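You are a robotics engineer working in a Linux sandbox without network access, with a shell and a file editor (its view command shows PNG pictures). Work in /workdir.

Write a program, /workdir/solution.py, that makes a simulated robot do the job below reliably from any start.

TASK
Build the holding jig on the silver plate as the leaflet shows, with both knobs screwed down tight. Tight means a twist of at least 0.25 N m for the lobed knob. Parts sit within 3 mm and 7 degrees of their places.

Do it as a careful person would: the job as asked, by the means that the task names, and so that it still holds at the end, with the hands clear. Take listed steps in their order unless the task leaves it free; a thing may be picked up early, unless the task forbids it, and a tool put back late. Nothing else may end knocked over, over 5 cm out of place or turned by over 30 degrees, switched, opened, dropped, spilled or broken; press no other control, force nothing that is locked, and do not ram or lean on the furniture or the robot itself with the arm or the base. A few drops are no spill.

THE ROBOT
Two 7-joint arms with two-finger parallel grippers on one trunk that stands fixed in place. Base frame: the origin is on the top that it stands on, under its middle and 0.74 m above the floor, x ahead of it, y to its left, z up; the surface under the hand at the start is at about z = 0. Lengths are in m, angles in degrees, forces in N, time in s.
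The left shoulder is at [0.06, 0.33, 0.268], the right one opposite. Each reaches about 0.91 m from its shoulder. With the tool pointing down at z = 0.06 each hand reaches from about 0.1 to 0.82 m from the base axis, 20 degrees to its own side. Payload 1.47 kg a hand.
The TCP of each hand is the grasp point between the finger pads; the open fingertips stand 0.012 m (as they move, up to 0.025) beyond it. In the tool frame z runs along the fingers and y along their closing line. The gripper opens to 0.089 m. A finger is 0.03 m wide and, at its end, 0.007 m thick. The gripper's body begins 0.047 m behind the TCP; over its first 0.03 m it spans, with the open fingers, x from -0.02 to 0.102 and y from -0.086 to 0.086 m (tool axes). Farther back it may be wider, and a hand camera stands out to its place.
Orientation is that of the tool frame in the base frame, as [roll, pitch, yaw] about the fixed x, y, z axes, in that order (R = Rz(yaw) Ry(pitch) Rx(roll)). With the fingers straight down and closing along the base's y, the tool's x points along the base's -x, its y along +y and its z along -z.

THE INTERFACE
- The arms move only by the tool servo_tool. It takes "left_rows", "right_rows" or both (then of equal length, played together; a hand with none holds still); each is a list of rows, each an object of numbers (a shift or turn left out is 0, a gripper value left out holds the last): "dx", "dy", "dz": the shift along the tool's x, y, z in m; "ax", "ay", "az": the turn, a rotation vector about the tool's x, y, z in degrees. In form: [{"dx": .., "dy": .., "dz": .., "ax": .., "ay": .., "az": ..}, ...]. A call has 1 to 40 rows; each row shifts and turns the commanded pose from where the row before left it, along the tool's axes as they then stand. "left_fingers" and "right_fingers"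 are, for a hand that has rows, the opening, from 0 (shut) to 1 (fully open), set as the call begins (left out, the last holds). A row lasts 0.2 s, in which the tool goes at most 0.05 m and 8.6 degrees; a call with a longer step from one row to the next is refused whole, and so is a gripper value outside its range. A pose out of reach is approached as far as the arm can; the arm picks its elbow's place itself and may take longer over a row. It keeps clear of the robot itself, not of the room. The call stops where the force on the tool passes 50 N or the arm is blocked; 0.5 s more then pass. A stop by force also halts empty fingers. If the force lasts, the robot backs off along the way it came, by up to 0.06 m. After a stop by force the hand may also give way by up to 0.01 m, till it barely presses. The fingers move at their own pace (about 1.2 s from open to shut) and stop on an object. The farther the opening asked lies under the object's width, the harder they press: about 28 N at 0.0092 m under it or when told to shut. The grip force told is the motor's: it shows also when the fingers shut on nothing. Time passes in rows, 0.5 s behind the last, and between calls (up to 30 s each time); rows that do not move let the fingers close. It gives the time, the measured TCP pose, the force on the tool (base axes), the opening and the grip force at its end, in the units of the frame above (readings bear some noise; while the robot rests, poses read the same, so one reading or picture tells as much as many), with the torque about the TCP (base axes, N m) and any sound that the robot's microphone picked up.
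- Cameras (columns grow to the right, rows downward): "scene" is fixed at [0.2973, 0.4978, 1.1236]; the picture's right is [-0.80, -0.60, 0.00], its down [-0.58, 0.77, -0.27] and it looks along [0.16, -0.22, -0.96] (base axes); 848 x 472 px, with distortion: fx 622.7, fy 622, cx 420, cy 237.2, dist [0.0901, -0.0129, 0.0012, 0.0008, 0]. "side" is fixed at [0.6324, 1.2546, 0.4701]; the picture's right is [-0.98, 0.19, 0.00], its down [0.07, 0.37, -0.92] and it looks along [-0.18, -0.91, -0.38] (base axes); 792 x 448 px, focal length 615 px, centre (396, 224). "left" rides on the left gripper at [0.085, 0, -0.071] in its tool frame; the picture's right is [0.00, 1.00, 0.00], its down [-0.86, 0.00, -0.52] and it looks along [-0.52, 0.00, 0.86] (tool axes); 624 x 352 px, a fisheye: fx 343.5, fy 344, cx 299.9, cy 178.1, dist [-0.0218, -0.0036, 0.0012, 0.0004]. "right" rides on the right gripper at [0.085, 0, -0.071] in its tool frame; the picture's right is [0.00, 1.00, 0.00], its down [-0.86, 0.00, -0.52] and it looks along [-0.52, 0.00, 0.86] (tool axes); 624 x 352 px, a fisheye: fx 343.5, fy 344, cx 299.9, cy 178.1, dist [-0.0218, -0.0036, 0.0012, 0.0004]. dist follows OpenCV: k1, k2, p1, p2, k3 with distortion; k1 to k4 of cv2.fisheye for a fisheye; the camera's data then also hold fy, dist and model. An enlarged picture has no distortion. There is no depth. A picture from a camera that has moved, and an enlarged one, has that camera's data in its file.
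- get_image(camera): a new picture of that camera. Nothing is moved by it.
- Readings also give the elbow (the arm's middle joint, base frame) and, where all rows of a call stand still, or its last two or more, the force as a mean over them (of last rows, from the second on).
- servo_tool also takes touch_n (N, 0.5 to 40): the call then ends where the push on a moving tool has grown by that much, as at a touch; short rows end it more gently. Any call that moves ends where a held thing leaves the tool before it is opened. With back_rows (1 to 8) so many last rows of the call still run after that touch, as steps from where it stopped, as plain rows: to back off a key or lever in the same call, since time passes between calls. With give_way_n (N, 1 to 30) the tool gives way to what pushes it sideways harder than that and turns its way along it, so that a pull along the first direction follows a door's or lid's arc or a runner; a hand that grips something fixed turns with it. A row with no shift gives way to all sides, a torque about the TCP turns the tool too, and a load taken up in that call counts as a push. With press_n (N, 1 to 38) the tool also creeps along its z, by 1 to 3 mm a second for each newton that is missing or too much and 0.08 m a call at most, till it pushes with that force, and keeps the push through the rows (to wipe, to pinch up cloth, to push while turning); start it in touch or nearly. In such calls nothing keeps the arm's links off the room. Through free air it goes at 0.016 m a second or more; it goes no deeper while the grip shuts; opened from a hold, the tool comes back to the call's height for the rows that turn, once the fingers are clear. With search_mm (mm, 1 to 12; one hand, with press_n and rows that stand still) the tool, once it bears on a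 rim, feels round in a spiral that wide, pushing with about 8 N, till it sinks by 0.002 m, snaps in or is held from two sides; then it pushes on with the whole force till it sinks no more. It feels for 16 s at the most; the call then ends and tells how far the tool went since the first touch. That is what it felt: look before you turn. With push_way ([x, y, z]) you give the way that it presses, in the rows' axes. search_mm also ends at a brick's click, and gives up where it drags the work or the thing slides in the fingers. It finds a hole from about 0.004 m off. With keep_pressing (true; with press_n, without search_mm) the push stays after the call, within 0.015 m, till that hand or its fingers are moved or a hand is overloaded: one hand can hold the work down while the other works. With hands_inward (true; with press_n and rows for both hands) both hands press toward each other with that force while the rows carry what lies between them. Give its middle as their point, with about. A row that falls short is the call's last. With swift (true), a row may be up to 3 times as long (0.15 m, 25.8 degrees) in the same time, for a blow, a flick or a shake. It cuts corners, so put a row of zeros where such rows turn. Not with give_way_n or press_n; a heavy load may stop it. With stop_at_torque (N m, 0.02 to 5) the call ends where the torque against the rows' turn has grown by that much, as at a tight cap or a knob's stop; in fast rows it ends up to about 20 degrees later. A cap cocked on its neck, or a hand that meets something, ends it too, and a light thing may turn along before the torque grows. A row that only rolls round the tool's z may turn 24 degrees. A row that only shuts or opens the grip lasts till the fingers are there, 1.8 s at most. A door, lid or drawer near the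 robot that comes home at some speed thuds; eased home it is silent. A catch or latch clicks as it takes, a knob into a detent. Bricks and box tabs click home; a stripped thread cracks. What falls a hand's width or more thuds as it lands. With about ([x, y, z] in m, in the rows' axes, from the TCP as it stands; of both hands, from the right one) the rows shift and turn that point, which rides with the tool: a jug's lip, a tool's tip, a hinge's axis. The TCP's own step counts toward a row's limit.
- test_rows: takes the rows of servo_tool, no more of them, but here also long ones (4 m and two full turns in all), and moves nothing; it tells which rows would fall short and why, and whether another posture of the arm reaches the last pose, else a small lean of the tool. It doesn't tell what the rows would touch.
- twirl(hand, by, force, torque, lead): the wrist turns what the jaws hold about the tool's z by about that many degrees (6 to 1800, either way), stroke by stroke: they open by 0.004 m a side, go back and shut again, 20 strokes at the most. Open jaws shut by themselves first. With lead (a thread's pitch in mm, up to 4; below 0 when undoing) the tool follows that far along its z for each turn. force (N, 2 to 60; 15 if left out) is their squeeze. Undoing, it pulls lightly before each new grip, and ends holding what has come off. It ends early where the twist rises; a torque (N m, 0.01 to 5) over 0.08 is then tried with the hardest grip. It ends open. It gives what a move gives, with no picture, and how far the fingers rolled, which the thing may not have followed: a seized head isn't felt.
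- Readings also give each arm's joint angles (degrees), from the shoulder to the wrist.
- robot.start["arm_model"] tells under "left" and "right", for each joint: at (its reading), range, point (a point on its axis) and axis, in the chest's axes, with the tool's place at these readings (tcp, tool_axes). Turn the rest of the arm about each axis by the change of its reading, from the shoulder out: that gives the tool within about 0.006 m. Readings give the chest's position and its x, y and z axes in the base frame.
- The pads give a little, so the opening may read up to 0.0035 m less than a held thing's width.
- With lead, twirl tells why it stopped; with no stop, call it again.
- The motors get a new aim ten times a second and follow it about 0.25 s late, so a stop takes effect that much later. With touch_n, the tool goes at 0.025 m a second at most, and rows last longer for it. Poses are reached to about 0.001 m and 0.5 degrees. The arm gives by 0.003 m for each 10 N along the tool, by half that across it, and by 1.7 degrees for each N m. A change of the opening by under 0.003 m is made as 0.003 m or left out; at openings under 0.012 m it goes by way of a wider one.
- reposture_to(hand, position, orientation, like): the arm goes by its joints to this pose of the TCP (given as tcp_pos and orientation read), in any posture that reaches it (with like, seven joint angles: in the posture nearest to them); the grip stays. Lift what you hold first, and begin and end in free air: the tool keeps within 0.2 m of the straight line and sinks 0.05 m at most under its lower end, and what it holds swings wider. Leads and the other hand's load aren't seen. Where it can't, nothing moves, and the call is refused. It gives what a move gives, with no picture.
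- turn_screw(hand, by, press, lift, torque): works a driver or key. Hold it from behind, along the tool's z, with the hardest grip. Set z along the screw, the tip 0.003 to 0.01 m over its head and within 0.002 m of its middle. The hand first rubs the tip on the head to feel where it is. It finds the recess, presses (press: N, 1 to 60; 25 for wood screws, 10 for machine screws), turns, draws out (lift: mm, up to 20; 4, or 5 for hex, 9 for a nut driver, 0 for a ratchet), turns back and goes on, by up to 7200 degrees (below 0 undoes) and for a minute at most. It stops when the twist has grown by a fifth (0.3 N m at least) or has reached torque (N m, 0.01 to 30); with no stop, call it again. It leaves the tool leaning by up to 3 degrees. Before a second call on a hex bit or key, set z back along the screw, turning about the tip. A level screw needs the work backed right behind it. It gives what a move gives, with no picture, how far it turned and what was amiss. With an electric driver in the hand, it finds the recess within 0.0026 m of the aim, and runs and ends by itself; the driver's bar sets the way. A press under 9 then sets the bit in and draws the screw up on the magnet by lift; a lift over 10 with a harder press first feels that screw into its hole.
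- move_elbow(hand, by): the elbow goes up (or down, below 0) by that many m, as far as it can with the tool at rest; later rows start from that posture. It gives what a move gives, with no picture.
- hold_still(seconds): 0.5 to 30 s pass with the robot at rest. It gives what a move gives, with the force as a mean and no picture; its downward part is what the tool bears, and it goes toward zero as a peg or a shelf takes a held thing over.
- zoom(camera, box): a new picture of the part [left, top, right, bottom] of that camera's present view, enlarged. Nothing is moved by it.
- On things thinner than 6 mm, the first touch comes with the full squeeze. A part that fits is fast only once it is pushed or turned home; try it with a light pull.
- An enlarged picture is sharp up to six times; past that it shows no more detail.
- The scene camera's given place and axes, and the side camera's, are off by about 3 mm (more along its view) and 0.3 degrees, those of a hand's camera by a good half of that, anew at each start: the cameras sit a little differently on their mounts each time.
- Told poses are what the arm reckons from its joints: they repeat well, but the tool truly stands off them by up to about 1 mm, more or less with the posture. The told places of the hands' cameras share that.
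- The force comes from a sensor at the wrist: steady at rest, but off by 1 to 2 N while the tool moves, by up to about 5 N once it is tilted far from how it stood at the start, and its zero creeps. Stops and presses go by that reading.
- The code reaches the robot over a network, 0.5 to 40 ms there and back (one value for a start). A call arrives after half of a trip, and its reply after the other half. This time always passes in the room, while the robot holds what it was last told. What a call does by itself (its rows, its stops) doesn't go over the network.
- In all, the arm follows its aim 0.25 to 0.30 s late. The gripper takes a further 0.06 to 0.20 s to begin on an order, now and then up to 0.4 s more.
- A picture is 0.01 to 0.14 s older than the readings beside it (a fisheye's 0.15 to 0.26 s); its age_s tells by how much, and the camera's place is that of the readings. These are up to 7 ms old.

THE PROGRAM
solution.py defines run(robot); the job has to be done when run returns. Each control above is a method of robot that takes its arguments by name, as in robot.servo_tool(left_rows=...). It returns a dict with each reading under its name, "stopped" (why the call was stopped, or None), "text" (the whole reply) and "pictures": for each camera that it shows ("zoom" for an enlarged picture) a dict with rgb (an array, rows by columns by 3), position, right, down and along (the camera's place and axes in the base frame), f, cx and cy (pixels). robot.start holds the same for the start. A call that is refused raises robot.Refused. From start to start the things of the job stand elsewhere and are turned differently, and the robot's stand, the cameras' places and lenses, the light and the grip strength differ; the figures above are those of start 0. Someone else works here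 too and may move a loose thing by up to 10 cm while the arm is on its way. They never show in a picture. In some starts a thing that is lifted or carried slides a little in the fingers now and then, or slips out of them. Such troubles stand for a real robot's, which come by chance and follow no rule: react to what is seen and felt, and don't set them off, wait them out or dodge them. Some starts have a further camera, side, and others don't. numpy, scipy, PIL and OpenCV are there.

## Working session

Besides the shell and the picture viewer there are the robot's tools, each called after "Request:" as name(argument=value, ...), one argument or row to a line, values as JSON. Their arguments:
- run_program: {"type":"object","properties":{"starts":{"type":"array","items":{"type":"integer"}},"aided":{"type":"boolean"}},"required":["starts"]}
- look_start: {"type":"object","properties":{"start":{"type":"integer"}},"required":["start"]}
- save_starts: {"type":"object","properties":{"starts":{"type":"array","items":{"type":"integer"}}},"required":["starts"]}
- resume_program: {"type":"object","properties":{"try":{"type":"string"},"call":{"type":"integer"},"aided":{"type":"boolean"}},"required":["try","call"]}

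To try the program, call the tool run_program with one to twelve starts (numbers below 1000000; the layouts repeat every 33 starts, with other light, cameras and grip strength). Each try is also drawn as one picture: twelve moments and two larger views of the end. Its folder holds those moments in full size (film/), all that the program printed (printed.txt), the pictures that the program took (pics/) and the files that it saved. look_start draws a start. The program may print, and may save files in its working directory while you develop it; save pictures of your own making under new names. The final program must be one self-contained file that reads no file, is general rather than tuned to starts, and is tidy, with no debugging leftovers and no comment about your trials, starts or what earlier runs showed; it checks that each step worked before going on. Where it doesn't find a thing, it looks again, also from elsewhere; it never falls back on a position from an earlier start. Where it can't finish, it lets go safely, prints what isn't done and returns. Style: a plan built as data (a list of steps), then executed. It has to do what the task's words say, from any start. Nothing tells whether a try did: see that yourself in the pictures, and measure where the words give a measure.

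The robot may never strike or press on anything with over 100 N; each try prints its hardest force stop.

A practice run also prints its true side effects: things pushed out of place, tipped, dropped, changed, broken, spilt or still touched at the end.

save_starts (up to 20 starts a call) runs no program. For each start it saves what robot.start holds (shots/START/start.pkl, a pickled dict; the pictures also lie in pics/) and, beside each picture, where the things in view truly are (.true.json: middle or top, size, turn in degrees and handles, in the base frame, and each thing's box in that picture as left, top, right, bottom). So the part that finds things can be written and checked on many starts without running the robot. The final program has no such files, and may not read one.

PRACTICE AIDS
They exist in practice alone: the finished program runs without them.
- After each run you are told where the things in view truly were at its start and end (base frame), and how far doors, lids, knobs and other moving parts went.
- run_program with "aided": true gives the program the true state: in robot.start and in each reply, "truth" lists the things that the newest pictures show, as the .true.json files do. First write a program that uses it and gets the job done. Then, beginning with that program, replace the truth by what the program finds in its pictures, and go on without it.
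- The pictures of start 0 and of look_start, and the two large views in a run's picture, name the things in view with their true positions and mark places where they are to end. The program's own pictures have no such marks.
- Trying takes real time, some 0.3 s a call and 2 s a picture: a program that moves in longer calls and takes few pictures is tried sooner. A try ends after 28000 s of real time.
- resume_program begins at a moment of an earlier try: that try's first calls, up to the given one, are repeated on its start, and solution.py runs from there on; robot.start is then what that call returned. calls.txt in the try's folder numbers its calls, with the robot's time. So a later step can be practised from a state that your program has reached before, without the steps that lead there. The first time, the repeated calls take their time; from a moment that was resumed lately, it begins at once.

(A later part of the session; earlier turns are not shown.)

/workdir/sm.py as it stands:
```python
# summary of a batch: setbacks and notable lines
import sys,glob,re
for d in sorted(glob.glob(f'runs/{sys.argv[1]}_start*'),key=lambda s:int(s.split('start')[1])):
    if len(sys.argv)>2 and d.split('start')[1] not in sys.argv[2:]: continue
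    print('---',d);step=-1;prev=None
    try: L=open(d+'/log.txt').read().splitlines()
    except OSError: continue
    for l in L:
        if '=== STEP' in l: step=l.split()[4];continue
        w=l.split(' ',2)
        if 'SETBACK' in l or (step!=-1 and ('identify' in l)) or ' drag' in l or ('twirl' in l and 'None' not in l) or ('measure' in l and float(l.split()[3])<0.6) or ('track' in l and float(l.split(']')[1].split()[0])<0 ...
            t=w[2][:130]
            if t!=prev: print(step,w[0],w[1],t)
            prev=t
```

Request:
run_program(
  starts=[45,46,41,43,47,48,49,50,51,52,66,68],
  aided=true,
)

```text
start 45: the program ran to its end; ended at 1386 s after 432 calls; force stops 0; side effects: none; picture: runs/016_start45/film.png
truly, at the start (base frame, m): jig plate middle [0.454, 0.338, 0.06], turned -135.0 degrees; riser block middle [0.692, 0.384, 0.021], turned -9.0 degrees; load cell middle [0.666, 0.567, 0.029], turned -137.0 degrees; rest pad middle [0.552, 0.548, 0.029], turned -137.0 degrees; probe holder middle [0.834, 0.421, 0.017], turned 33.0 degrees; touch probe middle [0.619, 0.524, 0.041], turned -137.0 degrees; stop post middle [0.576, 0.483, 0.047], turned -137.0 degrees; clamp tower middle [0.768, 0.571, 0.057], turned -137.0 degrees; clamp arm middle [0.728, 0.625, 0.032], turned -137.0 degrees; brass washer middle [0.68, 0.668, 0.032], turned -137.0 degrees; riser block middle [0.34, 0.018, 0.021], turned -49.0 degrees; load cell middle [0.305, -0.023, 0.016], turned -160.0 degrees; rest pad middle [0.124, 0.11, 0.029], turned -129.0 degrees; probe holder middle [0.277, 0.093, 0.037], turned -129.0 degrees; touch probe middle [0.194, 0.095, 0.041], turned -129.0 degrees; stop post middle [0.156, 0.048, 0.047],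 turned -129.0 degrees
truly, at the end (base frame, m): jig plate middle [0.454, 0.338, 0.06], turned -135.0 degrees; riser block middle [0.498, 0.357, 0.028], turned 45.0 degrees; load cell middle [0.498, 0.357, 0.055], turned -145.0 degrees; rest pad middle [0.499, 0.356, 0.07], turned -59.0 degrees; probe holder middle [0.382, 0.348, 0.033], turned -135.0 degrees; touch probe middle [0.451, 0.403, 0.069], turned 45.0 degrees; stop post middle [0.535, 0.319, 0.043], turned -103.0 degrees; clamp tower middle [0.392, 0.25, 0.053], turned 45.0 degrees; clamp arm middle [0.404, 0.263, 0.093], turned 45.0 degrees; brass washer middle [0.537, 0.396, 0.105], turned -119.0 degrees; riser block middle [0.435, 0.294, 0.028], turned -135.0 degrees; load cell middle [0.435, 0.294, 0.055], turned -16.0 degrees; rest pad middle [0.435, 0.293, 0.07], turned 32.0 degrees; probe holder middle [0.443, 0.41, 0.033], turned -135.0 degrees; touch probe middle [0.389, 0.341, 0.069], turned 2.0 degrees; stop post middle [0.473, 0.257, 0.043], turned 38.0 degrees

start 46: the program ran to its end; ended at 1304 s after 438 calls; force stops 0; side effects: none; picture: runs/016_start46/film.png
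truly, at the start (base frame, m): jig plate middle [0.501, 0.33, 0.06], turned 140.0 degrees; riser block middle [0.678, 0.452, 0.032], turned -127.0 degrees; load cell middle [0.794, 0.439, 0.016], turned -19.0 degrees; rest pad middle [0.579, 0.533, 0.029], turned -127.0 degrees; probe holder middle [0.732, 0.521, 0.037], turned -127.0 degrees; touch probe middle [0.65, 0.52, 0.041], turned -127.0 degrees; stop post middle [0.613, 0.472, 0.047], turned -127.0 degrees; clamp tower middle [0.788, 0.592, 0.057], turned -127.0 degrees; clamp arm middle [0.74, 0.638, 0.032], turned -127.0 degrees; brass washer middle [0.686, 0.672, 0.032], turned -127.0 degrees; riser block middle [0.235, -0.069, 0.021], turned -136.0 degrees; load cell middle [0.234, 0.142, 0.029], turned -138.0 degrees; rest pad middle [0.12, 0.125, 0.029], turned -138.0 degrees; probe holder middle [0.379, -0.017, 0.017], turned 4.0 degrees; touch probe middle [0.187, 0.1, 0.041], turned -138.0 degrees; stop post middle [0.143, 0.059, 0.047], turned -138.0 degrees
truly, at the end (base frame, m): jig plate middle [0.501, 0.33, 0.06], turned 140.0 degrees; riser block middle [0.523, 0.288, 0.028], turned 140.0 degrees; load cell middle [0.456, 0.345, 0.055], turned 44.0 degrees; rest pad middle [0.524, 0.287, 0.07], turned -144.0 degrees; probe holder middle [0.572, 0.346, 0.033], turned 140.0 degrees; touch probe middle [0.566, 0.338, 0.069], turned 151.0 degrees; stop post middle [0.489, 0.247, 0.043], turned 139.0 degrees; clamp tower middle [0.408, 0.384, 0.053], turned -40.0 degrees; clamp arm middle [0.422, 0.373, 0.093], turned -40.0 degrees; brass washer middle [0.566, 0.252, 0.105], turned -68.0 degrees; riser block middle [0.456, 0.344, 0.028], turned -40.0 degrees; load cell middle [0.523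, 0.287, 0.055], turned 14.0 degrees; rest pad middle [0.457, 0.345, 0.07], turned 36.0 degrees; probe holder middle [0.504, 0.403, 0.033], turned 140.0 degrees; touch probe middle [0.498, 0.395, 0.069], turned -40.0 degrees; stop post middle [0.422, 0.304, 0.043], turned -40.0 degrees

start 41: the program ran to its end; ended at 1039 s after 354 calls; force stops 0; side effects: none; picture: runs/016_start41/film.png
truly, at the start (base frame, m): jig plate middle [0.419, 0.303, 0.06], turned -135.0 degrees; riser block middle [0.689, 0.383, 0.021], turned 32.0 degrees; load cell middle [0.629, 0.53, 0.029], turned -133.0 degrees; rest pad middle [0.517, 0.503, 0.029], turned -133.0 degrees; probe holder middle [0.669, 0.478, 0.037], turned -133.0 degrees; touch probe middle [0.587, 0.484, 0.041], turned -133.0 degrees; stop post middle [0.546, 0.44, 0.047], turned -133.0 degrees; clamp tower middle [0.731, 0.543, 0.057], turned -133.0 degrees; clamp arm middle [0.687, 0.593, 0.032], turned -133.0 degrees; brass washer middle [0.636, 0.633, 0.032], turned -133.0 degrees; riser block middle [0.324, -0.008, 0.021], turned 30.0 degrees; load cell middle [0.268, -0.036, 0.016], turned -64.0 degrees; rest pad middle [0.101, 0.069, 0.029], turned -135.0 degrees; probe holder middle [0.252, 0.037, 0.037], turned -135.0 degrees; touch probe middle [0.17, 0.047, 0.041], turned -135.0 degrees; stop post middle [0.127, 0.004, 0.047], turned -135.0 degrees
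truly, at the end (base frame, m): jig plate middle [0.418, 0.303, 0.06], turned -135.0 degrees; riser block middle [0.463, 0.321, 0.028], turned -135.0 degrees; load cell middle [0.463, 0.321, 0.055], turned -32.0 degrees; rest pad middle [0.463, 0.321, 0.07], turned -105.0 degrees; probe holder middle [0.409, 0.376, 0.033], turned -135.0 degrees; touch probe middle [0.416, 0.368, 0.069], turned -135.0 degrees; stop post middle [0.499, 0.284, 0.043], turned -83.0 degrees; clamp tower middle [0.356, 0.216, 0.053], turned 45.0 degrees; clamp arm middle [0.494, 0.353, 0.093], turned -135.0 degrees; brass washer middle [0.501, 0.361, 0.105], turned -60.0 degrees; riser block middle [0.4, 0.259, 0.028], turned 45.0 degrees; load cell middle [0.4, 0.258, 0.055], turned 71.0 degrees; rest pad middle [0.4, 0.258, 0.07], turned -75.0 degrees; probe holder middle [0.346, 0.314, 0.033], turned -135.0 degrees; touch probe middle [0.354, 0.306, 0.069], turned 32.0 degrees; stop post middle [0.437, 0.221, 0.043], turned -59.0 degrees

start 43: the program ran to its end; ended at 1110 s after 351 calls; force stops 0; side effects: none; picture: runs/016_start43/film.png
truly, at the start (base frame, m): jig plate middle [0.454, 0.338, 0.06], turned -135.0 degrees; riser block middle [0.714, 0.385, 0.021], turned 59.0 degrees; load cell middle [0.762, 0.414, 0.016], turned 33.0 degrees; rest pad middle [0.556, 0.519, 0.029], turned -136.0 degrees; probe holder middle [0.706, 0.485, 0.037], turned -136.0 degrees; touch probe middle [0.624, 0.496, 0.041], turned -136.0 degrees; stop post middle [0.581, 0.454, 0.047], turned -136.0 degrees; clamp tower middle [0.771, 0.546, 0.057], turned -136.0 degrees; clamp arm middle [0.731, 0.599, 0.032], turned -136.0 degrees; brass washer middle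 [0.682, 0.641, 0.032], turned -136.0 degrees; riser block middle [0.307, -0.037, 0.021], turned 143.0 degrees; load cell middle [0.364, 0.032, 0.016], turned 105.0 degrees; rest pad middle [0.117, 0.088, 0.029], turned -130.0 degrees; probe holder middle [0.27, 0.07, 0.037], turned -130.0 degrees; touch probe middle [0.188, 0.073, 0.041], turned -130.0 degrees; stop post middle [0.149, 0.027, 0.047], turned -130.0 degrees
truly, at the end (base frame, m): jig plate middle [0.454, 0.338, 0.06], turned -135.0 degrees; riser block middle [0.498, 0.356, 0.028], turned -135.0 degrees; load cell middle [0.436, 0.294, 0.055], turned 130.0 degrees; rest pad middle [0.498, 0.355, 0.07], turned 15.0 degrees; probe holder middle [0.444, 0.41, 0.033], turned -135.0 degrees; touch probe middle [0.451, 0.403, 0.069], turned 56.0 degrees; stop post middle [0.536, 0.319, 0.043], turned -92.0 degrees; clamp tower middle [0.392, 0.251, 0.053], turned 45.0 degrees; clamp arm middle [0.404, 0.262, 0.093], turned 45.0 degrees; brass washer middle [0.537, 0.395, 0.105], turned -90.0 degrees; riser block middle [0.436, 0.294, 0.028], turned -135.0 degrees; load cell middle [0.498, 0.356, 0.055], turned -145.0 degrees; rest pad middle [0.437, 0.294, 0.07], turned 29.0 degrees; probe holder middle [0.382, 0.348, 0.033], turned -135.0 degrees; touch probe middle [0.39, 0.34, 0.069], turned 57.0 degrees; stop post middle [0.473, 0.256, 0.043], turned -30.0 degrees

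start 47: the program ran to its end; ended at 1055 s after 358 calls; force stops 0; side effects: none; picture: runs/016_start47/film.png
truly, at the start (base frame, m): jig plate middle [0.454, 0.338, 0.06], turned -135.0 degrees; riser block middle [0.712, 0.373, 0.021], turned -127.0 degrees; load cell middle [0.685, 0.543, 0.029], turned -139.0 degrees; rest pad middle [0.571, 0.529, 0.029], turned -139.0 degrees; probe holder middle [0.719, 0.486, 0.037], turned -139.0 degrees; touch probe middle [0.638, 0.502, 0.041], turned -139.0 degrees; stop post middle [0.592, 0.462, 0.047], turned -139.0 degrees; clamp tower middle [0.788, 0.543, 0.057], turned -139.0 degrees; clamp arm middle [0.75, 0.598, 0.032], turned -139.0 degrees; brass washer middle [0.704, 0.643, 0.032], turned -139.0 degrees; riser block middle [0.197, -0.005, 0.032], turned -136.0 degrees; load cell middle [0.337, 0.033, 0.016], turned 37.0 degrees; rest pad middle [0.111, 0.091, 0.029], turned -136.0 degrees; probe holder middle [0.319, -0.062, 0.017], turned 103.0 degrees; touch probe middle [0.179, 0.067, 0.041], turned -136.0 degrees; stop post middle [0.136, 0.026, 0.047], turned -136.0 degrees
truly, at the end (base frame, m): jig plate middle [0.454, 0.338, 0.06], turned -135.0 degrees; riser block middle [0.498, 0.356, 0.028], turned 45.0 degrees; load cell middle [0.499, 0.356, 0.055], turned -75.0 degrees; rest pad middle [0.499, 0.356, 0.07], turned -15.0 degrees; probe holder middle [0.444, 0.411, 0.033], turned -135.0 degrees; touch probe middle [0.452, 0.403, 0.069], turned -91.0 degrees; stop post middle [0.536, 0.319, 0.043], turned -106.0 degrees; clamp tower middle [0.392, 0.251, 0.053], turned 45.0 degrees; clamp arm middle [0.405, 0.263, 0.093], turned 45.0 degrees; brass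 washer middle [0.538, 0.396, 0.105], turned -121.0 degrees; riser block middle [0.436, 0.294, 0.028], turned -135.0 degrees; load cell middle [0.437, 0.294, 0.055], turned 116.0 degrees; rest pad middle [0.437, 0.294, 0.07], turned 30.0 degrees; probe holder middle [0.382, 0.348, 0.033], turned -135.0 degrees; touch probe middle [0.389, 0.341, 0.069], turned 14.0 degrees; stop post middle [0.473, 0.256, 0.043], turned -58.0 degrees

start 48: the program ran to its end; ended at 1153 s after 384 calls; force stops 0; side effects: none; picture: runs/016_start48/film.png
truly, at the start (base frame, m): jig plate middle [0.454, 0.338, 0.06], turned -135.0 degrees; riser block middle [0.759, 0.409, 0.021], turned -136.0 degrees; load cell middle [0.665, 0.35, 0.016], turned -26.0 degrees; rest pad middle [0.555, 0.539, 0.029], turned -139.0 degrees; probe holder middle [0.704, 0.497, 0.037], turned -139.0 degrees; touch probe middle [0.622, 0.512, 0.041], turned -139.0 degrees; stop post middle [0.577, 0.473, 0.047], turned -139.0 degrees; clamp tower middle [0.772, 0.555, 0.057], turned -139.0 degrees; clamp arm middle [0.734, 0.61, 0.032], turned -139.0 degrees; brass washer middle [0.688, 0.655, 0.032], turned -139.0 degrees; riser block middle [0.32, -0.024, 0.021], turned 149.0 degrees; load cell middle [0.356, 0.052, 0.016], turned 40.0 degrees; rest pad middle [0.117, 0.094, 0.029], turned -133.0 degrees; probe holder middle [0.271, -0.024, 0.017], turned 165.0 degrees; touch probe middle [0.186, 0.074, 0.041], turned -133.0 degrees; stop post middle [0.145, 0.03, 0.047], turned -133.0 degrees
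truly, at the end (base frame, m): jig plate middle [0.454, 0.338, 0.06], turned -135.0 degrees; riser block middle [0.498, 0.356, 0.028], turned 45.0 degrees; load cell middle [0.498, 0.356, 0.055], turned -80.0 degrees; rest pad middle [0.498, 0.356, 0.07], turned -165.0 degrees; probe holder middle [0.444, 0.411, 0.033], turned -135.0 degrees; touch probe middle [0.452, 0.403, 0.069], turned -165.0 degrees; stop post middle [0.535, 0.319, 0.043], turned -103.0 degrees; clamp tower middle [0.392, 0.25, 0.053], turned 45.0 degrees; clamp arm middle [0.405, 0.263, 0.093], turned 44.0 degrees; brass washer middle [0.538, 0.396, 0.105], turned -120.0 degrees; riser block middle [0.436, 0.294, 0.028], turned 45.0 degrees; load cell middle [0.436, 0.294, 0.055], turned 146.0 degrees; rest pad middle [0.436, 0.294, 0.07], turned 29.0 degrees; probe holder middle [0.382, 0.348, 0.033], turned -135.0 degrees; touch probe middle [0.389, 0.341, 0.069], turned 13.0 degrees; stop post middle [0.473, 0.257, 0.043], turned -44.0 degrees

start 49: the program ran to its end; ended at 1183 s after 390 calls; force stops 0; side effects: none; picture: runs/016_start49/film.png
truly, at the start (base frame, m): jig plate middle [0.454, 0.338, 0.06], turned -135.0 degrees; riser block middle [0.802, 0.46, 0.021], turned 32.0 degrees; load cell middle [0.68, 0.571, 0.029], turned -138.0 degrees; rest pad middle [0.566, 0.554, 0.029], turned -138.0 degrees; probe holder middle [0.634, 0.348, 0.017], turned -59.0 degrees; touch probe middle [0.633, 0.529, 0.041], turned -138.0 degrees; stop post middle [0.588, 0.489, 0.047], turned -138.0 degrees; clamp tower middle [0.782, 0.573, 0.057], turned -138.0 degrees; clamp arm middle [0.744, 0.628, 0.032], turned -138.0 degrees; brass washer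 middle [0.697, 0.672, 0.032], turned -138.0 degrees; riser block middle [0.274, -0.059, 0.021], turned -109.0 degrees; load cell middle [0.358, 0.01, 0.016], turned -120.0 degrees; rest pad middle [0.112, 0.133, 0.029], turned -142.0 degrees; probe holder middle [0.258, 0.084, 0.037], turned -142.0 degrees; touch probe middle [0.177, 0.103, 0.041], turned -142.0 degrees; stop post middle [0.13, 0.066, 0.047], turned -142.0 degrees
truly, at the end (base frame, m): jig plate middle [0.454, 0.338, 0.06], turned -135.0 degrees; riser block middle [0.436, 0.294, 0.028], turned -135.0 degrees; load cell middle [0.498, 0.356, 0.055], turned -49.0 degrees; rest pad middle [0.499, 0.356, 0.07], turned -151.0 degrees; probe holder middle [0.382, 0.347, 0.033], turned -135.0 degrees; touch probe middle [0.451, 0.402, 0.069], turned -105.0 degrees; stop post middle [0.535, 0.318, 0.043], turned -71.0 degrees; clamp tower middle [0.392, 0.25, 0.053], turned 46.0 degrees; clamp arm middle [0.405, 0.263, 0.093], turned 45.0 degrees; brass washer middle [0.538, 0.396, 0.105], turned 169.0 degrees; riser block middle [0.498, 0.356, 0.028], turned 45.0 degrees; load cell middle [0.436, 0.294, 0.055], turned -26.0 degrees; rest pad middle [0.437, 0.294, 0.07], turned 30.0 degrees; probe holder middle [0.444, 0.41, 0.033], turned -135.0 degrees; touch probe middle [0.389, 0.34, 0.069], turned 16.0 degrees; stop post middle [0.473, 0.256, 0.043], turned 1.0 degrees

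start 50: the program ran to its end; ended at 1387 s after 449 calls; force stops 0; side effects: none; picture: runs/016_start50/film.png
truly, at the start (base frame, m): jig plate middle [0.454, 0.338, 0.06], turned -135.0 degrees; riser block middle [0.644, 0.437, 0.032], turned -135.0 degrees; load cell middle [0.717, 0.406, 0.016], turned -4.0 degrees; rest pad middle [0.556, 0.53, 0.029], turned -135.0 degrees; probe holder middle [0.837, 0.428, 0.017], turned 29.0 degrees; touch probe middle [0.624, 0.508, 0.041], turned -135.0 degrees; stop post middle [0.582, 0.465, 0.047], turned -135.0 degrees; clamp tower middle [0.77, 0.562, 0.057], turned -135.0 degrees; clamp arm middle [0.729, 0.614, 0.032], turned -135.0 degrees; brass washer middle [0.679, 0.655, 0.032], turned -135.0 degrees; riser block middle [0.269, -0.07, 0.021], turned -114.0 degrees; load cell middle [0.289, -0.009, 0.016], turned -27.0 degrees; rest pad middle [0.115, 0.104, 0.029], turned -133.0 degrees; probe holder middle [0.267, 0.078, 0.037], turned -133.0 degrees; touch probe middle [0.185, 0.085, 0.041], turned -133.0 degrees; stop post middle [0.144, 0.041, 0.047], turned -133.0 degrees
truly, at the end (base frame, m): jig plate middle [0.454, 0.338, 0.06], turned -135.0 degrees; riser block middle [0.498, 0.356, 0.028], turned 45.0 degrees; load cell middle [0.499, 0.356, 0.055], turned 1.0 degrees; rest pad middle [0.498, 0.356, 0.07], turned -105.0 degrees; probe holder middle [0.382, 0.348, 0.033], turned -135.0 degrees; touch probe middle [0.452, 0.402, 0.069], turned 58.0 degrees; stop post middle [0.535, 0.319, 0.043], turned -78.0 degrees; clamp tower middle [0.392, 0.25, 0.053], turned 45.0 degrees; clamp arm middle [0.405, 0.263, 0.093], turned 44.0 degrees; brass washer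 middle [0.538, 0.396, 0.105], turned -90.0 degrees; riser block middle [0.436, 0.294, 0.028], turned 45.0 degrees; load cell middle [0.436, 0.295, 0.055], turned 62.0 degrees; rest pad middle [0.437, 0.295, 0.07], turned 32.0 degrees; probe holder middle [0.444, 0.41, 0.033], turned -135.0 degrees; touch probe middle [0.389, 0.341, 0.069], turned 44.0 degrees; stop post middle [0.474, 0.257, 0.043], turned 16.0 degrees

start 51: the program ran to its end; ended at 1336 s after 451 calls; force stops 0; side effects: none; picture: runs/016_start51/film.png
truly, at the start (base frame, m): jig plate middle [0.454, 0.338, 0.06], turned -135.0 degrees; riser block middle [0.668, 0.455, 0.032], turned -132.0 degrees; load cell middle [0.764, 0.431, 0.016], turned 64.0 degrees; rest pad middle [0.575, 0.544, 0.029], turned -132.0 degrees; probe holder middle [0.761, 0.478, 0.017], turned -88.0 degrees; touch probe middle [0.645, 0.525, 0.041], turned -132.0 degrees; stop post middle [0.605, 0.481, 0.047], turned -132.0 degrees; clamp tower middle [0.788, 0.586, 0.057], turned -132.0 degrees; clamp arm middle [0.744, 0.636, 0.032], turned -132.0 degrees; brass washer middle [0.693, 0.675, 0.032], turned -132.0 degrees; riser block middle [0.364, 0.047, 0.021], turned -125.0 degrees; load cell middle [0.253, -0.074, 0.016], turned 116.0 degrees; rest pad middle [0.136, 0.104, 0.029], turned -135.0 degrees; probe holder middle [0.297, -0.043, 0.017], turned -58.0 degrees; touch probe middle [0.205, 0.082, 0.041], turned -135.0 degrees; stop post middle [0.163, 0.04, 0.047], turned -135.0 degrees
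truly, at the end (base frame, m): jig plate middle [0.454, 0.338, 0.06], turned -135.0 degrees; riser block middle [0.498, 0.356, 0.028], turned -135.0 degrees; load cell middle [0.437, 0.294, 0.055], turned 78.0 degrees; rest pad middle [0.499, 0.356, 0.07], turned -75.0 degrees; probe holder middle [0.382, 0.348, 0.033], turned -135.0 degrees; touch probe middle [0.452, 0.403, 0.069], turned -104.0 degrees; stop post middle [0.536, 0.319, 0.043], turned -105.0 degrees; clamp tower middle [0.392, 0.25, 0.053], turned 45.0 degrees; clamp arm middle [0.405, 0.263, 0.093], turned 44.0 degrees; brass washer middle [0.538, 0.396, 0.105], turned -121.0 degrees; riser block middle [0.436, 0.294, 0.028], turned 45.0 degrees; load cell middle [0.499, 0.356, 0.055], turned -35.0 degrees; rest pad middle [0.437, 0.294, 0.07], turned 16.0 degrees; probe holder middle [0.445, 0.41, 0.033], turned -135.0 degrees; touch probe middle [0.39, 0.341, 0.069], turned 77.0 degrees; stop post middle [0.474, 0.256, 0.043], turned -31.0 degrees

start 52: the program ran to its end; ended at 1562 s after 502 calls; force stops 0; side effects: none; picture: runs/016_start52/film.png
truly, at the start (base frame, m): jig plate middle [0.454, 0.338, 0.06], turned -135.0 degrees; riser block middle [0.766, 0.412, 0.021], turned 122.0 degrees; load cell middle [0.699, 0.379, 0.016], turned 178.0 degrees; rest pad middle [0.56, 0.551, 0.029], turned -135.0 degrees; probe holder middle [0.804, 0.533, 0.017], turned -169.0 degrees; touch probe middle [0.628, 0.529, 0.041], turned -135.0 degrees; stop post middle [0.585, 0.487, 0.047], turned -135.0 degrees; clamp tower middle [0.775, 0.581, 0.057], turned -135.0 degrees; clamp arm middle [0.734, 0.633, 0.032], turned -135.0 degrees; brass washer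 middle [0.685, 0.675, 0.032], turned -135.0 degrees; riser block middle [0.195, 0.008, 0.032], turned -138.0 degrees; load cell middle [0.251, -0.063, 0.016], turned 72.0 degrees; rest pad middle [0.113, 0.107, 0.029], turned -138.0 degrees; probe holder middle [0.384, -0.003, 0.017], turned 77.0 degrees; touch probe middle [0.18, 0.081, 0.041], turned -138.0 degrees; stop post middle [0.135, 0.041, 0.047], turned -138.0 degrees
truly, at the end (base frame, m): jig plate middle [0.454, 0.338, 0.06], turned -135.0 degrees; riser block middle [0.436, 0.294, 0.028], turned 45.0 degrees; load cell middle [0.498, 0.356, 0.055], turned -153.0 degrees; rest pad middle [0.499, 0.356, 0.07], turned -180.0 degrees; probe holder middle [0.382, 0.348, 0.033], turned -135.0 degrees; touch probe middle [0.452, 0.403, 0.069], turned 58.0 degrees; stop post middle [0.536, 0.319, 0.043], turned -106.0 degrees; clamp tower middle [0.392, 0.251, 0.053], turned 44.0 degrees; clamp arm middle [0.405, 0.263, 0.093], turned 45.0 degrees; brass washer middle [0.537, 0.396, 0.105], turned -120.0 degrees; riser block middle [0.498, 0.356, 0.028], turned -135.0 degrees; load cell middle [0.436, 0.294, 0.055], turned 171.0 degrees; rest pad middle [0.436, 0.295, 0.07], turned 16.0 degrees; probe holder middle [0.444, 0.41, 0.033], turned -135.0 degrees; touch probe middle [0.389, 0.341, 0.069], turned 44.0 degrees; stop post middle [0.473, 0.256, 0.043], turned -77.0 degrees

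start 66: the program ran to its end; ended at 1176 s after 396 calls; force stops 0; side effects: none; picture: runs/016_start66/film.png
truly, at the start (base frame, m): jig plate middle [0.454, 0.338, 0.06], turned -135.0 degrees; riser block middle [0.687, 0.341, 0.021], turned 110.0 degrees; load cell middle [0.725, 0.416, 0.016], turned -133.0 degrees; rest pad middle [0.567, 0.542, 0.029], turned -137.0 degrees; probe holder middle [0.831, 0.449, 0.017], turned 58.0 degrees; touch probe middle [0.635, 0.518, 0.041], turned -137.0 degrees; stop post middle [0.591, 0.477, 0.047], turned -137.0 degrees; clamp tower middle [0.783, 0.566, 0.057], turned -137.0 degrees; clamp arm middle [0.744, 0.619, 0.032], turned -137.0 degrees; brass washer middle [0.696, 0.662, 0.032], turned -137.0 degrees; riser block middle [0.263, -0.071, 0.021], turned 138.0 degrees; load cell middle [0.362, 0.018, 0.016], turned -37.0 degrees; rest pad middle [0.121, 0.115, 0.029], turned -138.0 degrees; probe holder middle [0.305, -0.063, 0.017], turned 6.0 degrees; touch probe middle [0.188, 0.09, 0.041], turned -138.0 degrees; stop post middle [0.144, 0.05, 0.047], turned -138.0 degrees
truly, at the end (base frame, m): jig plate middle [0.454, 0.338, 0.06], turned -135.0 degrees; riser block middle [0.498, 0.357, 0.028], turned 45.0 degrees; load cell middle [0.499, 0.357, 0.055], turned -9.0 degrees; rest pad middle [0.498, 0.357, 0.07], turned -135.0 degrees; probe holder middle [0.381, 0.348, 0.033], turned -135.0 degrees; touch probe middle [0.451, 0.403, 0.069], turned -92.0 degrees; stop post middle [0.535, 0.319, 0.043], turned -119.0 degrees; clamp tower middle [0.392, 0.251, 0.053], turned 45.0 degrees; clamp arm middle [0.404, 0.263, 0.093], turned 45.0 degrees; brass washer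 middle [0.537, 0.396, 0.105], turned -120.0 degrees; riser block middle [0.436, 0.294, 0.028], turned -135.0 degrees; load cell middle [0.436, 0.295, 0.055], turned 87.0 degrees; rest pad middle [0.436, 0.295, 0.07], turned 32.0 degrees; probe holder middle [0.444, 0.41, 0.033], turned -135.0 degrees; touch probe middle [0.389, 0.34, 0.069], turned 2.0 degrees; stop post middle [0.473, 0.256, 0.043], turned -59.0 degrees

start 68: the program ran to its end; ended at 1106 s after 369 calls; force stops 0; side effects: none; picture: runs/016_start68/film.png
truly, at the start (base frame, m): jig plate middle [0.454, 0.338, 0.06], turned -135.0 degrees; riser block middle [0.677, 0.339, 0.021], turned 67.0 degrees; load cell middle [0.742, 0.443, 0.016], turned -46.0 degrees; rest pad middle [0.564, 0.531, 0.029], turned -135.0 degrees; probe holder middle [0.861, 0.481, 0.017], turned 90.0 degrees; touch probe middle [0.632, 0.509, 0.041], turned -135.0 degrees; stop post middle [0.59, 0.467, 0.047], turned -135.0 degrees; clamp tower middle [0.779, 0.562, 0.057], turned -135.0 degrees; clamp arm middle [0.737, 0.614, 0.032], turned -135.0 degrees; brass washer middle [0.688, 0.655, 0.032], turned -135.0 degrees; riser block middle [0.296, -0.041, 0.021], turned 122.0 degrees; load cell middle [0.25, 0.127, 0.029], turned -135.0 degrees; rest pad middle [0.136, 0.104, 0.029], turned -135.0 degrees; probe holder middle [0.344, 0.057, 0.023], turned -136.0 degrees; touch probe middle [0.205, 0.082, 0.041], turned -135.0 degrees; stop post middle [0.163, 0.04, 0.047], turned -135.0 degrees
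truly, at the end (base frame, m): jig plate middle [0.454, 0.338, 0.06], turned -135.0 degrees; riser block middle [0.498, 0.356, 0.028], turned 45.0 degrees; load cell middle [0.499, 0.356, 0.055], turned 74.0 degrees; rest pad middle [0.499, 0.356, 0.07], turned -45.0 degrees; probe holder middle [0.382, 0.348, 0.033], turned -135.0 degrees; touch probe middle [0.452, 0.403, 0.069], turned -105.0 degrees; stop post middle [0.536, 0.319, 0.043], turned -118.0 degrees; clamp tower middle [0.392, 0.25, 0.053], turned 45.0 degrees; clamp arm middle [0.405, 0.263, 0.093], turned 45.0 degrees; brass washer middle [0.538, 0.396, 0.105], turned -120.0 degrees; riser block middle [0.436, 0.294, 0.028], turned 45.0 degrees; load cell middle [0.436, 0.294, 0.055], turned -61.0 degrees; rest pad middle [0.437, 0.294, 0.07], turned 15.0 degrees; probe holder middle [0.444, 0.41, 0.033], turned -135.0 degrees; touch probe middle [0.389, 0.34, 0.069], turned 57.0 degrees; stop post middle [0.474, 0.256, 0.043], turned -32.0 degrees
```

```bash
cd /workdir; cp solution.py runs/sol_016.py; cat runs/016_*/printed.txt | head; python sm.py 016 | grep -v " laid \|identify" | cut -c1-150; cat runs/016_start45/calls.txt | tail -3
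```

```text
--- runs/016_start41
3 190 #21 SETBACK riser block the move was stopped in row 19 (left hand): the held thing left the tool; the commanded pose is now the measur
18 824 #71 twirl 1028.67 the twist at the wrist rose to the torque asked for 7.65
19 1025 #77 twirl 1731.87 the twist at the wrist rose to the torque asked for 8.28
--- runs/016_start43
10 414 #44 SETBACK touch probe the touch probe has left the fingers
18 890 #73 twirl 835.43 the twist at the wrist rose to the torque asked for 8.74
19 1096 #79 twirl 1673.36 the twist at the wrist rose to the torque asked for 7.77
--- runs/016_start45
9 457 #47 drag True (-2.10 1.40 4.00) (-70.00 0.00 0.00)
9 461 #47 dragged (-0.30 0.60 -0.20) probe holder[792.8 420.6 15.6 y33.2 t110.3]
9 464 #47 SETBACK probe holder the probe holder lies where it cannot be grasped
9 509 #49 drag True (-0.30 0.50 0.00) (-67.61 -18.12 0.00)
9 513 #49 dragged (-0.50 0.70 0.00) probe holder[794.3 409.9 15.4 y33.2 t109.6]
9 516 #49 SETBACK probe holder the probe holder lies where it cannot be grasped
9 559 #51 drag False (-0.70 1.30 -0.30) (-48.30 12.94 0.00)
9 562 #51 dragged (-0.70 0.90 0.00) probe holder[794.2 430.5 16.0 y33.2 t110.0]
9 565 #51 SETBACK probe holder the probe holder lies where it cannot be grasped
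9 600 #54 SETBACK probe holder the move was stopped in row 5 (left hand): the held thing left the tool; the commanded pose is now the measur
18 1153 #93 twirl 910.79 the twist at the wrist rose to the torque asked for 8.33
19 1372 #99 twirl 1800.00 the twist at the wrist rose to the torque asked for 4.65
--- runs/016_start46
0 110 #14 track stop post[613.9 472.2 47.6 y-126.5 t0.1] 0.48 (0.33 0.97)
3 207 #23 SETBACK riser block the move was stopped in row 7 (left hand): the held thing left the tool; the commanded pose is now the measure
4 365 #32 SETBACK load cell the move was stopped in row 4 (left hand): the held thing left the tool; the commanded pose is now the measured 
5 443 #39 SETBACK load cell the fingers did not close on the load cell
18 1081 #85 twirl 1611.35 the twist at the wrist rose to the torque asked for 5.62
19 1294 #91 twirl 1078.94 the twist at the wrist rose to the torque asked for 7.70
--- runs/016_start47
18 836 #70 twirl 943.43 the twist at the wrist rose to the torque asked for 7.48
19 1041 #76 twirl 1375.13 the twist at the wrist rose to the torque asked for 9.33
--- runs/016_start48
9 404 #44 SETBACK probe holder the move was stopped in row 38 (left hand): the held thing left the tool; the commanded pose is now the measu
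18 920 #81 twirl 1183.29 the twist at the wrist rose to the torque asked for 7.47
19 1142 #87 twirl 1178.41 the twist at the wrist rose to the torque asked for 7.63
--- runs/016_start49
1 206 #21 track stop post[130.4 64.6 47.5 y83.1 t0.1] 0.58 (0.94 0.31)
18 947 #76 twirl 1499.46 the twist at the wrist rose to the torque asked for 6.32
19 1146 #82 SETBACK lobed knob the lobed knob has not come tight
19 1171 #83 twirl 655.16 the twist at the wrist rose to the torque asked for 0.60
--- runs/016_start50
1 216 #19 track stop post[145.3 40.5 47.4 y75.9 t0.2] 0.55 (2.34 1.80)
9 445 #42 drag False (0.40 -1.00 0.60) (0.00 50.00 0.00)
9 448 #42 dragged (0.50 -1.00 0.40) probe holder[837.8 469.8 17.2 y29.0 t109.9]
9 451 #42 SETBACK probe holder the probe holder lies where it cannot be grasped
9 490 #44 drag False (-0.30 -0.80 0.20) (12.94 -48.30 0.00)
9 493 #44 dragged (-0.20 -0.40 0.50) probe holder[854.6 427.0 16.2 y49.2 t110.2]
9 496 #44 SETBACK probe holder the probe holder lies where it cannot be grasped
9 621 #51 SETBACK probe holder the move was stopped in row 27 (left hand): the held thing left the tool; the commanded pose is now the measu
18 1161 #84 twirl 1145.08 the twist at the wrist rose to the torque asked for 7.10
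19 1374 #90 twirl 792.78 the twist at the wrist rose to the torque asked for 8.03
--- runs/016_start51
0 210 #17 track stop post[606.0 481.6 47.6 y-161.5 t0.1] 0.51 (0.18 0.19)
2 305 #24 SETBACK riser block the riser block would not go in
18 1113 #85 twirl 1105.53 the twist at the wrist rose to the torque asked for 6.85
19 1322 #92 twirl 1297.58 the twist at the wrist rose to the torque asked for 8.78
--- runs/016_start52
9 499 #45 drag True (-1.60 -1.00 5.20) (18.12 -67.61 0.00)
9 503 #45 dragged (-0.10 -0.10 0.30) probe holder[814.9 494.4 16.4 y-169.1 t109.9]
9 506 #45 SETBACK probe holder the probe holder lies where it cannot be grasped
9 538 #47 drag True (-1.40 -1.00 4.90) (18.12 -67.61 0.00)
9 542 #47 dragged (-0.10 -0.10 0.40) probe holder[818.6 500.7 15.5 y-165.4 t109.5]
9 545 #47 SETBACK probe holder the probe holder lies where it cannot be grasped
9 580 #49 drag True (-1.70 -0.90 5.40) (0.00 -70.00 0.00)
9 584 #49 dragged (-0.30 -0.20 0.40) probe holder[811.6 502.9 15.0 y-161.2 t109.8]
9 587 #49 SETBACK probe holder the probe holder lies where it cannot be grasped
9 625 #51 drag True (-1.60 -1.20 4.90) (18.12 -67.61 0.00)
9 628 #51 dragged (-0.40 -0.30 0.50) probe holder[822.1 504.3 15.1 y-159.9 t109.8]
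9 632 #51 SETBACK probe holder the probe holder lies where it cannot be grasped
9 668 #53 drag True (-1.50 -1.30 5.60) (-18.12 -67.61 0.00)
9 671 #53 dragged (-0.30 -0.20 0.70) probe holder[802.5 505.4 15.0 y-159.3 t109.7]
9 675 #53 SETBACK probe holder the probe holder lies where it cannot be grasped
9 709 #55 drag True (-1.40 -1.20 5.40) (18.12 -67.61 0.00)
9 713 #55 dragged (-0.20 -0.40 0.50) probe holder[827.9 510.0 16.0 y-163.0 t109.2]
9 716 #55 SETBACK probe holder the probe holder lies where it cannot be grasped
9 754 #57 drag True (-1.30 -1.20 5.30) (18.12 -67.61 0.00)
9 758 #57 dragged (-0.40 -0.40 0.60) probe holder[829.1 511.8 15.1 y-161.4 t109.8]
9 761 #57 SETBACK probe holder the probe holder lies where it cannot be grasped
9 806 #59 drag True (-1.80 -0.70 5.00) (-18.12 -67.61 0.00)
9 810 #59 dragged (-0.80 1.70 4.80) probe holder[814.4 486.4 22.6 y-163.4 t31.0]
9 813 #59 SETBACK probe holder the probe holder lies where it cannot be grasped
18 1337 #95 twirl 1248.54 the twist at the wrist rose to the torque asked for 7.83
19 1548 #101 twirl 1800.00 the twist at the wrist rose to the torque asked for 7.25
--- runs/016_start66
18 960 #85 twirl 1160.03 the twist at the wrist rose to the torque asked for 6.12
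19 1162 #91 twirl 1800.00 the twist at the wrist rose to the torque asked for 0.05
--- runs/016_start68
18 887 #78 twirl 1007.95 the twist at the wrist rose to the torque asked for 7.56
19 1092 #84 twirl 1445.90 the twist at the wrist rose to the torque asked for 9.64
430 1375.0 s zoom
431 1384.4 s servo_tool
432 1386.4 s reposture_to
```

```bash
cd /workdir && for s in 66 49 45; do sed -n '/STEP 19/,$p' runs/016_start$s/log.txt | cut -c1-170 | grep -v "sight\|follow" | tail -n +8; grep twirl runs/016_start$s/moves.txt | tail -4 | cut -c1-560; done
```

```text
986 #88 choose lobed knob[398.1 -44.5 10.8 y-0.1 t0.0] 2.11 grasp (-0.00 -0.00 28.90) 0.00 38
990 #89 track lobed knob[398.0 -45.0 11.2 y59.8 t0.3] 0.79 (0.54 0.31)
994 #89 grip 36.50 38 (0.59 -0.22 -0.42) (0.40 -0.30 -0.30)
1004 #90 hold 0.78 (-0.63 -0.09 0.53) 1.12 slid 0.78 (-1.13 -0.09 0.99) 1.10
1007 #90 felt 7.29
1010 #90 pressed 6.80 (0.00 -0.30 0.40)
1014 #91 measure 0.84 (0.31 0.41 5.84) 0.50 0.84
1090 #91 twirl 1800.00 None 0.85
1162 #91 twirl 1800.00 the twist at the wrist rose to the torque asked for 0.05
1165 #92 measure 0.83 (0.92 0.28 -0.04) 22.89 0.83
936.0 twirl {'hand': 'left', 'by': 1800.0, 'torque': 0.4, 'lead': 1.25} -> [0.5374, 0.396, 0.1413] F[0.5, 0.1, -0.4] M[0.0, 0.09, -0.02] gap54.8 q[-15, 9, 7, 121, -1, 50, -153] fingers rolled: 900.0 | strokes: 6
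959.9 twirl {'hand': 'left', 'by': 1160.03, 'torque': 0.4, 'lead': 1.25} -> [0.5378, 0.3963, 0.1412] F[0.4, 0.0, -0.4] M[0.0, 0.08, -0.01] gap54.8 q[-2, 9, -6, 121, 1, 50, 37] fingers rolled: 46.0 | strokes: 2 | stopped: the twist at the wrist rose to the torque asked for
1090.4 twirl {'hand': 'left', 'by': 1800.0, 'torque': 0.4, 'lead': 1.25} -> [0.3958, 0.2548, 0.1459] F[0.2, 0.3, -0.5] M[-0.04, 0.05, -0.01] gap54.8 q[73, -33, -58, 148, -34, 57, -175] fingers rolled: 1190.0 | strokes: 7
1161.9 twirl {'hand': 'left', 'by': 1800.0, 'torque': 0.4, 'lead': 1.25} -> [0.3967, 0.2551, 0.1467] F[-0.4, 0.4, -0.8] M[-0.04, -0.04, -0.02] gap55.3 q[54, -22, -41, 148, -20, 52, -115] fingers rolled: 849.0 | strokes: 7 | stopped: the twist at the wrist rose to the torque asked for
976 #79 choose lobed knob[429.9 611.9 10.9 y119.7 t0.0] 2.20 grasp (-0.00 -0.00 28.90) 0.00 38
980 #80 track lobed knob[430.3 612.2 11.1 y179.9 t0.0] 0.86 (0.58 0.22)
984 #80 grip 36.40 38 (-0.42 0.04 -0.34) (0.30 -0.30 0.40)
992 #81 hold 0.73 (-0.65 0.47 -0.09) 0.85 slid 0.72 (-0.38 0.46 -0.31) 1.53
995 #81 felt 10.91
996 #81 pushed 0 7.10 (0.00 0.50 -1.10) (-0.32 -0.75)
1000 #81 pressed 6.59 (0.10 -0.10 0.50)
1003 #82 measure 0.86 (0.06 0.08 7.32) 0.24 0.86
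1078 #82 twirl 1800.00 None 7.07
1143 #82 twirl 1224.74 None 11.57
1146 #82 SETBACK lobed knob the lobed knob has not come tight
1146 #83 measure 0.83 (-0.36 -0.78 -0.92) 10.03 0.83
1171 #83 twirl 655.16 the twist at the wrist rose to the torque asked for 0.60
1174 #84 measure 0.83 (-0.48 -0.77 -0.31) 4.96 0.83
947.2 twirl {'hand': 'left', 'by': 1499.46, 'torque': 0.4, 'lead': 1.25} -> [0.538, 0.3954, 0.1418] F[0.4, 0.0, 0.1] M[0.0, 0.05, 0.01] gap54.9 q[-1, 9, -7, 122, 1, 50, 34] fingers rolled: 30.0 | strokes: 2 | stopped: the twist at the wrist rose to the torque asked for
1078.2 twirl {'hand': 'left', 'by': 1800.0, 'torque': 0.4, 'lead': 1.25} -> [0.3963, 0.2539, 0.1409] F[0.6, -0.4, 0.4] M[0.06, 0.08, 0.01] gap54.9 q[75, -34, -61, 148, -35, 56, -175] fingers rolled: 1190.0 | strokes: 7
1143.1 twirl {'hand': 'left', 'by': 1224.74, 'torque': 0.4, 'lead': 1.25} -> [0.3963, 0.2538, 0.1364] F[0.4, 0.2, 0.3] M[-0.04, 0.07, 0.01] gap54.9 q[76, -33, -62, 148, -35, 56, -175] fingers rolled: 900.0 | strokes: 6
1171.3 twirl {'hand': 'left', 'by': 655.16, 'torque': 0.4, 'lead': 1.25} -> [0.3961, 0.2531, 0.1396] F[0.3, -0.2, 0.5] M[0.03, 0.04, 0.01] gap54.9 q[25, -17, -12, 150, -5, 47, 97] fingers rolled: 1.0 | strokes: 2 | stopped: the twist at the wrist rose to the torque asked for
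1182 #96 choose lobed knob[445.7 644.1 10.9 y-89.9 t0.0] 2.11 grasp (-0.00 -0.00 28.90) 0.00 38
1184 #97 track lobed knob[445.8 644.0 10.9 y-89.6 t0.0] 0.84 (0.21 0.27)
1189 #97 grip 36.30 38 (-0.47 0.14 -1.24) (-0.50 0.40 -0.10)
1200 #98 hold 0.79 (-0.74 0.02 0.01) 0.89 slid 0.79 (-1.57 0.01 0.69) 0.16
1205 #98 felt 6.76
1207 #98 pressed 6.35 (-0.20 3.50 0.20)
1210 #99 measure 0.84 (0.40 -0.10 6.80) 44.69 0.84
1283 #99 twirl 1800.00 None 1.85
1346 #99 twirl 1800.00 None 4.35
1372 #99 twirl 1800.00 the twist at the wrist rose to the torque asked for 4.65
1375 #100 measure 0.82 (1.36 -0.11 -0.43) 23.32 0.82
1152.6 twirl {'hand': 'left', 'by': 910.79, 'torque': 0.4, 'lead': 1.25} -> [0.5369, 0.3964, 0.1392] F[-0.1, 0.5, -0.4] M[-0.09, -0.03, -0.03] gap54.9 q[-9, 8, 1, 122, 0, 50, -74] fingers rolled: 85.0 | strokes: 3 | stopped: the twist at the wrist rose to the torque asked for
1282.9 twirl {'hand': 'left', 'by': 1800.0, 'torque': 0.4, 'lead': 1.25} -> [0.3958, 0.2545, 0.1456] F[-0.2, 0.4, -0.7] M[-0.05, -0.05, -0.04] gap54.9 q[67, -28, -53, 148, -29, 54, -175] fingers rolled: 1050.0 | strokes: 7
1346.4 twirl {'hand': 'left', 'by': 1800.0, 'torque': 0.4, 'lead': 1.25} -> [0.3957, 0.2546, 0.1431] F[-0.5, 0.7, -0.2] M[-0.1, -0.1, -0.05] gap55.2 q[67, -29, -53, 149, -29, 53, -175] fingers rolled: 900.0 | strokes: 6
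1372.1 twirl {'hand': 'left', 'by': 1800.0, 'torque': 0.4, 'lead': 1.25} -> [0.3957, 0.2546, 0.1428] F[-0.4, 0.3, -0.6] M[-0.04, -0.08, -0.05] gap55.2 q[49, -21, -36, 149, -17, 49, -114] fingers rolled: 133.0 | strokes: 3 | stopped: the twist at the wrist rose to the torque asked for
```

```bash
cd /workdir && ls && wc -l src/*.py && cat build.py ed.py lint.py
```

```text
all.py
build.py
c1.txt
c2.txt
chain.py
devlib.py
devtail.py
dimfit.py
dump.py
dv.py
e1.py
ed.py
exp.py
jstat.py
k0.py
lint.py
meas.py
mont.py
parts_cal.py
pics
plate_cal.py
plate_cal2.py
r.npy
rect.py
resume.py
runs
shots
sm.py
solution.py
src
start0
t.py
t2.py
trayposes.pkl
truth.py
v
x_resume.py
x_survey.py
x_touch.py
   280 src/a_geometry.py
   217 src/b_models.py
   271 src/c_vision.py
   183 src/d_layout.py
   353 src/e_planning.py
   138 src/f_arm.py
   367 src/g_bench.py
   443 src/h_fitter.py
  2252 total
# python build.py [final] | [dev script]
import glob,sys
src=''.join(open(f).read() for f in sorted(glob.glob('/workdir/src/*.py')))
if sys.argv[1:]==['final']:
    src=''.join(l for l in src.splitlines(True) if not l.rstrip().endswith('# DEV'))
else:
    src+=open('/workdir/devtail.py').read()
    for a in sys.argv[1:]: src+='\n'+(open(a).read() if a.endswith('.py') else a)+'\n'
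open('/workdir/solution.py','w').write(src)
compile(src,'solution.py','exec');print(len(src.splitlines()),'lines')
def sub(path, old, new, count=1):
    s=open(path).read()
    assert s.count(old)>=1, (path, old)
    assert count!=1 or s.count(old)==1, (path, old, s.count(old))
    open(path,'w').write(s.replace(old,new))
def between(path, a, b, new):
    s=open(path).read();i=s.index(a);j=s.index(b,i+1) if b else len(s)
    open(path,'w').write(s[:i]+new+s[j:])
A,B,C,D,E,F,G,H=('src/'+n+'.py' for n in 'a_geometry b_models c_vision d_layout e_planning f_arm g_bench h_fitter'.split())
# undefined names / unused definitions / long lines in the final build
import ast,builtins,glob,symtable,re,sys
src=''.join(open(f).read() for f in sorted(glob.glob('/workdir/src/*.py')))
src=''.join(l for l in src.splitlines(True) if not l.rstrip().endswith('# DEV'))
top=symtable.symtable(src,'x','exec');g={s.get_name() for s in top.get_symbols() if s.is_assigned() or s.is_imported()}
def walk(t):
    for s in t.get_symbols():
        if s.is_global() and s.is_referenced() and s.get_name() not in g and not hasattr(builtins,s.get_name()): print('undefined',s.get_name(),'in',t.get_name())
        if t.get_type()=='function' and s.is_local() and not s.is_referenced() and not s.get_name().startswith(('_','.')) and s.get_name()!='self' and not any(s.get_name() in [x.get_name() for x in c.get_symbols()] for c in desc(t)): print('unused local',s.get_name(),'in',t.get_name())
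    for c in t.get_children(): walk(c)
def desc(t): return [x for c in t.get_children() for x in [c]+desc(c)]
walk(top)
tree=ast.parse(src)
defs={n.name for n in ast.walk(tree) if isinstance(n,(ast.FunctionDef,ast.ClassDef))}|g
for d in sorted(defs):
    if len(re.findall(r'\b'+d+r'\b',src))<2 and not d.startswith('__'): print('unused',d)
attrs={n.attr for n in ast.walk(tree) if isinstance(n,ast.Attribute) and isinstance(n.ctx,ast.Store)}|defs|{n.target.id for n in ast.walk(tree) if isinstance(n,ast.AnnAssign)}
for n in ast.walk(tree):
    if isinstance(n,ast.Attribute) and n.attr not in attrs:
        b=n.value;name=b.id if isinstance(b,ast.Name) else b.attr if isinstance(b,ast.Attribute) else ''
        if name in('self','bench','hand','hold','part','step','thing','overview','terrain','fitter','view','model','grasps'): print('attr?',name,n.attr,n.lineno)
long=[i+1 for i,l in enumerate(src.splitlines()) if len(l)>100]
print(len(long),'long lines',long if 'v' in sys.argv else '')
```

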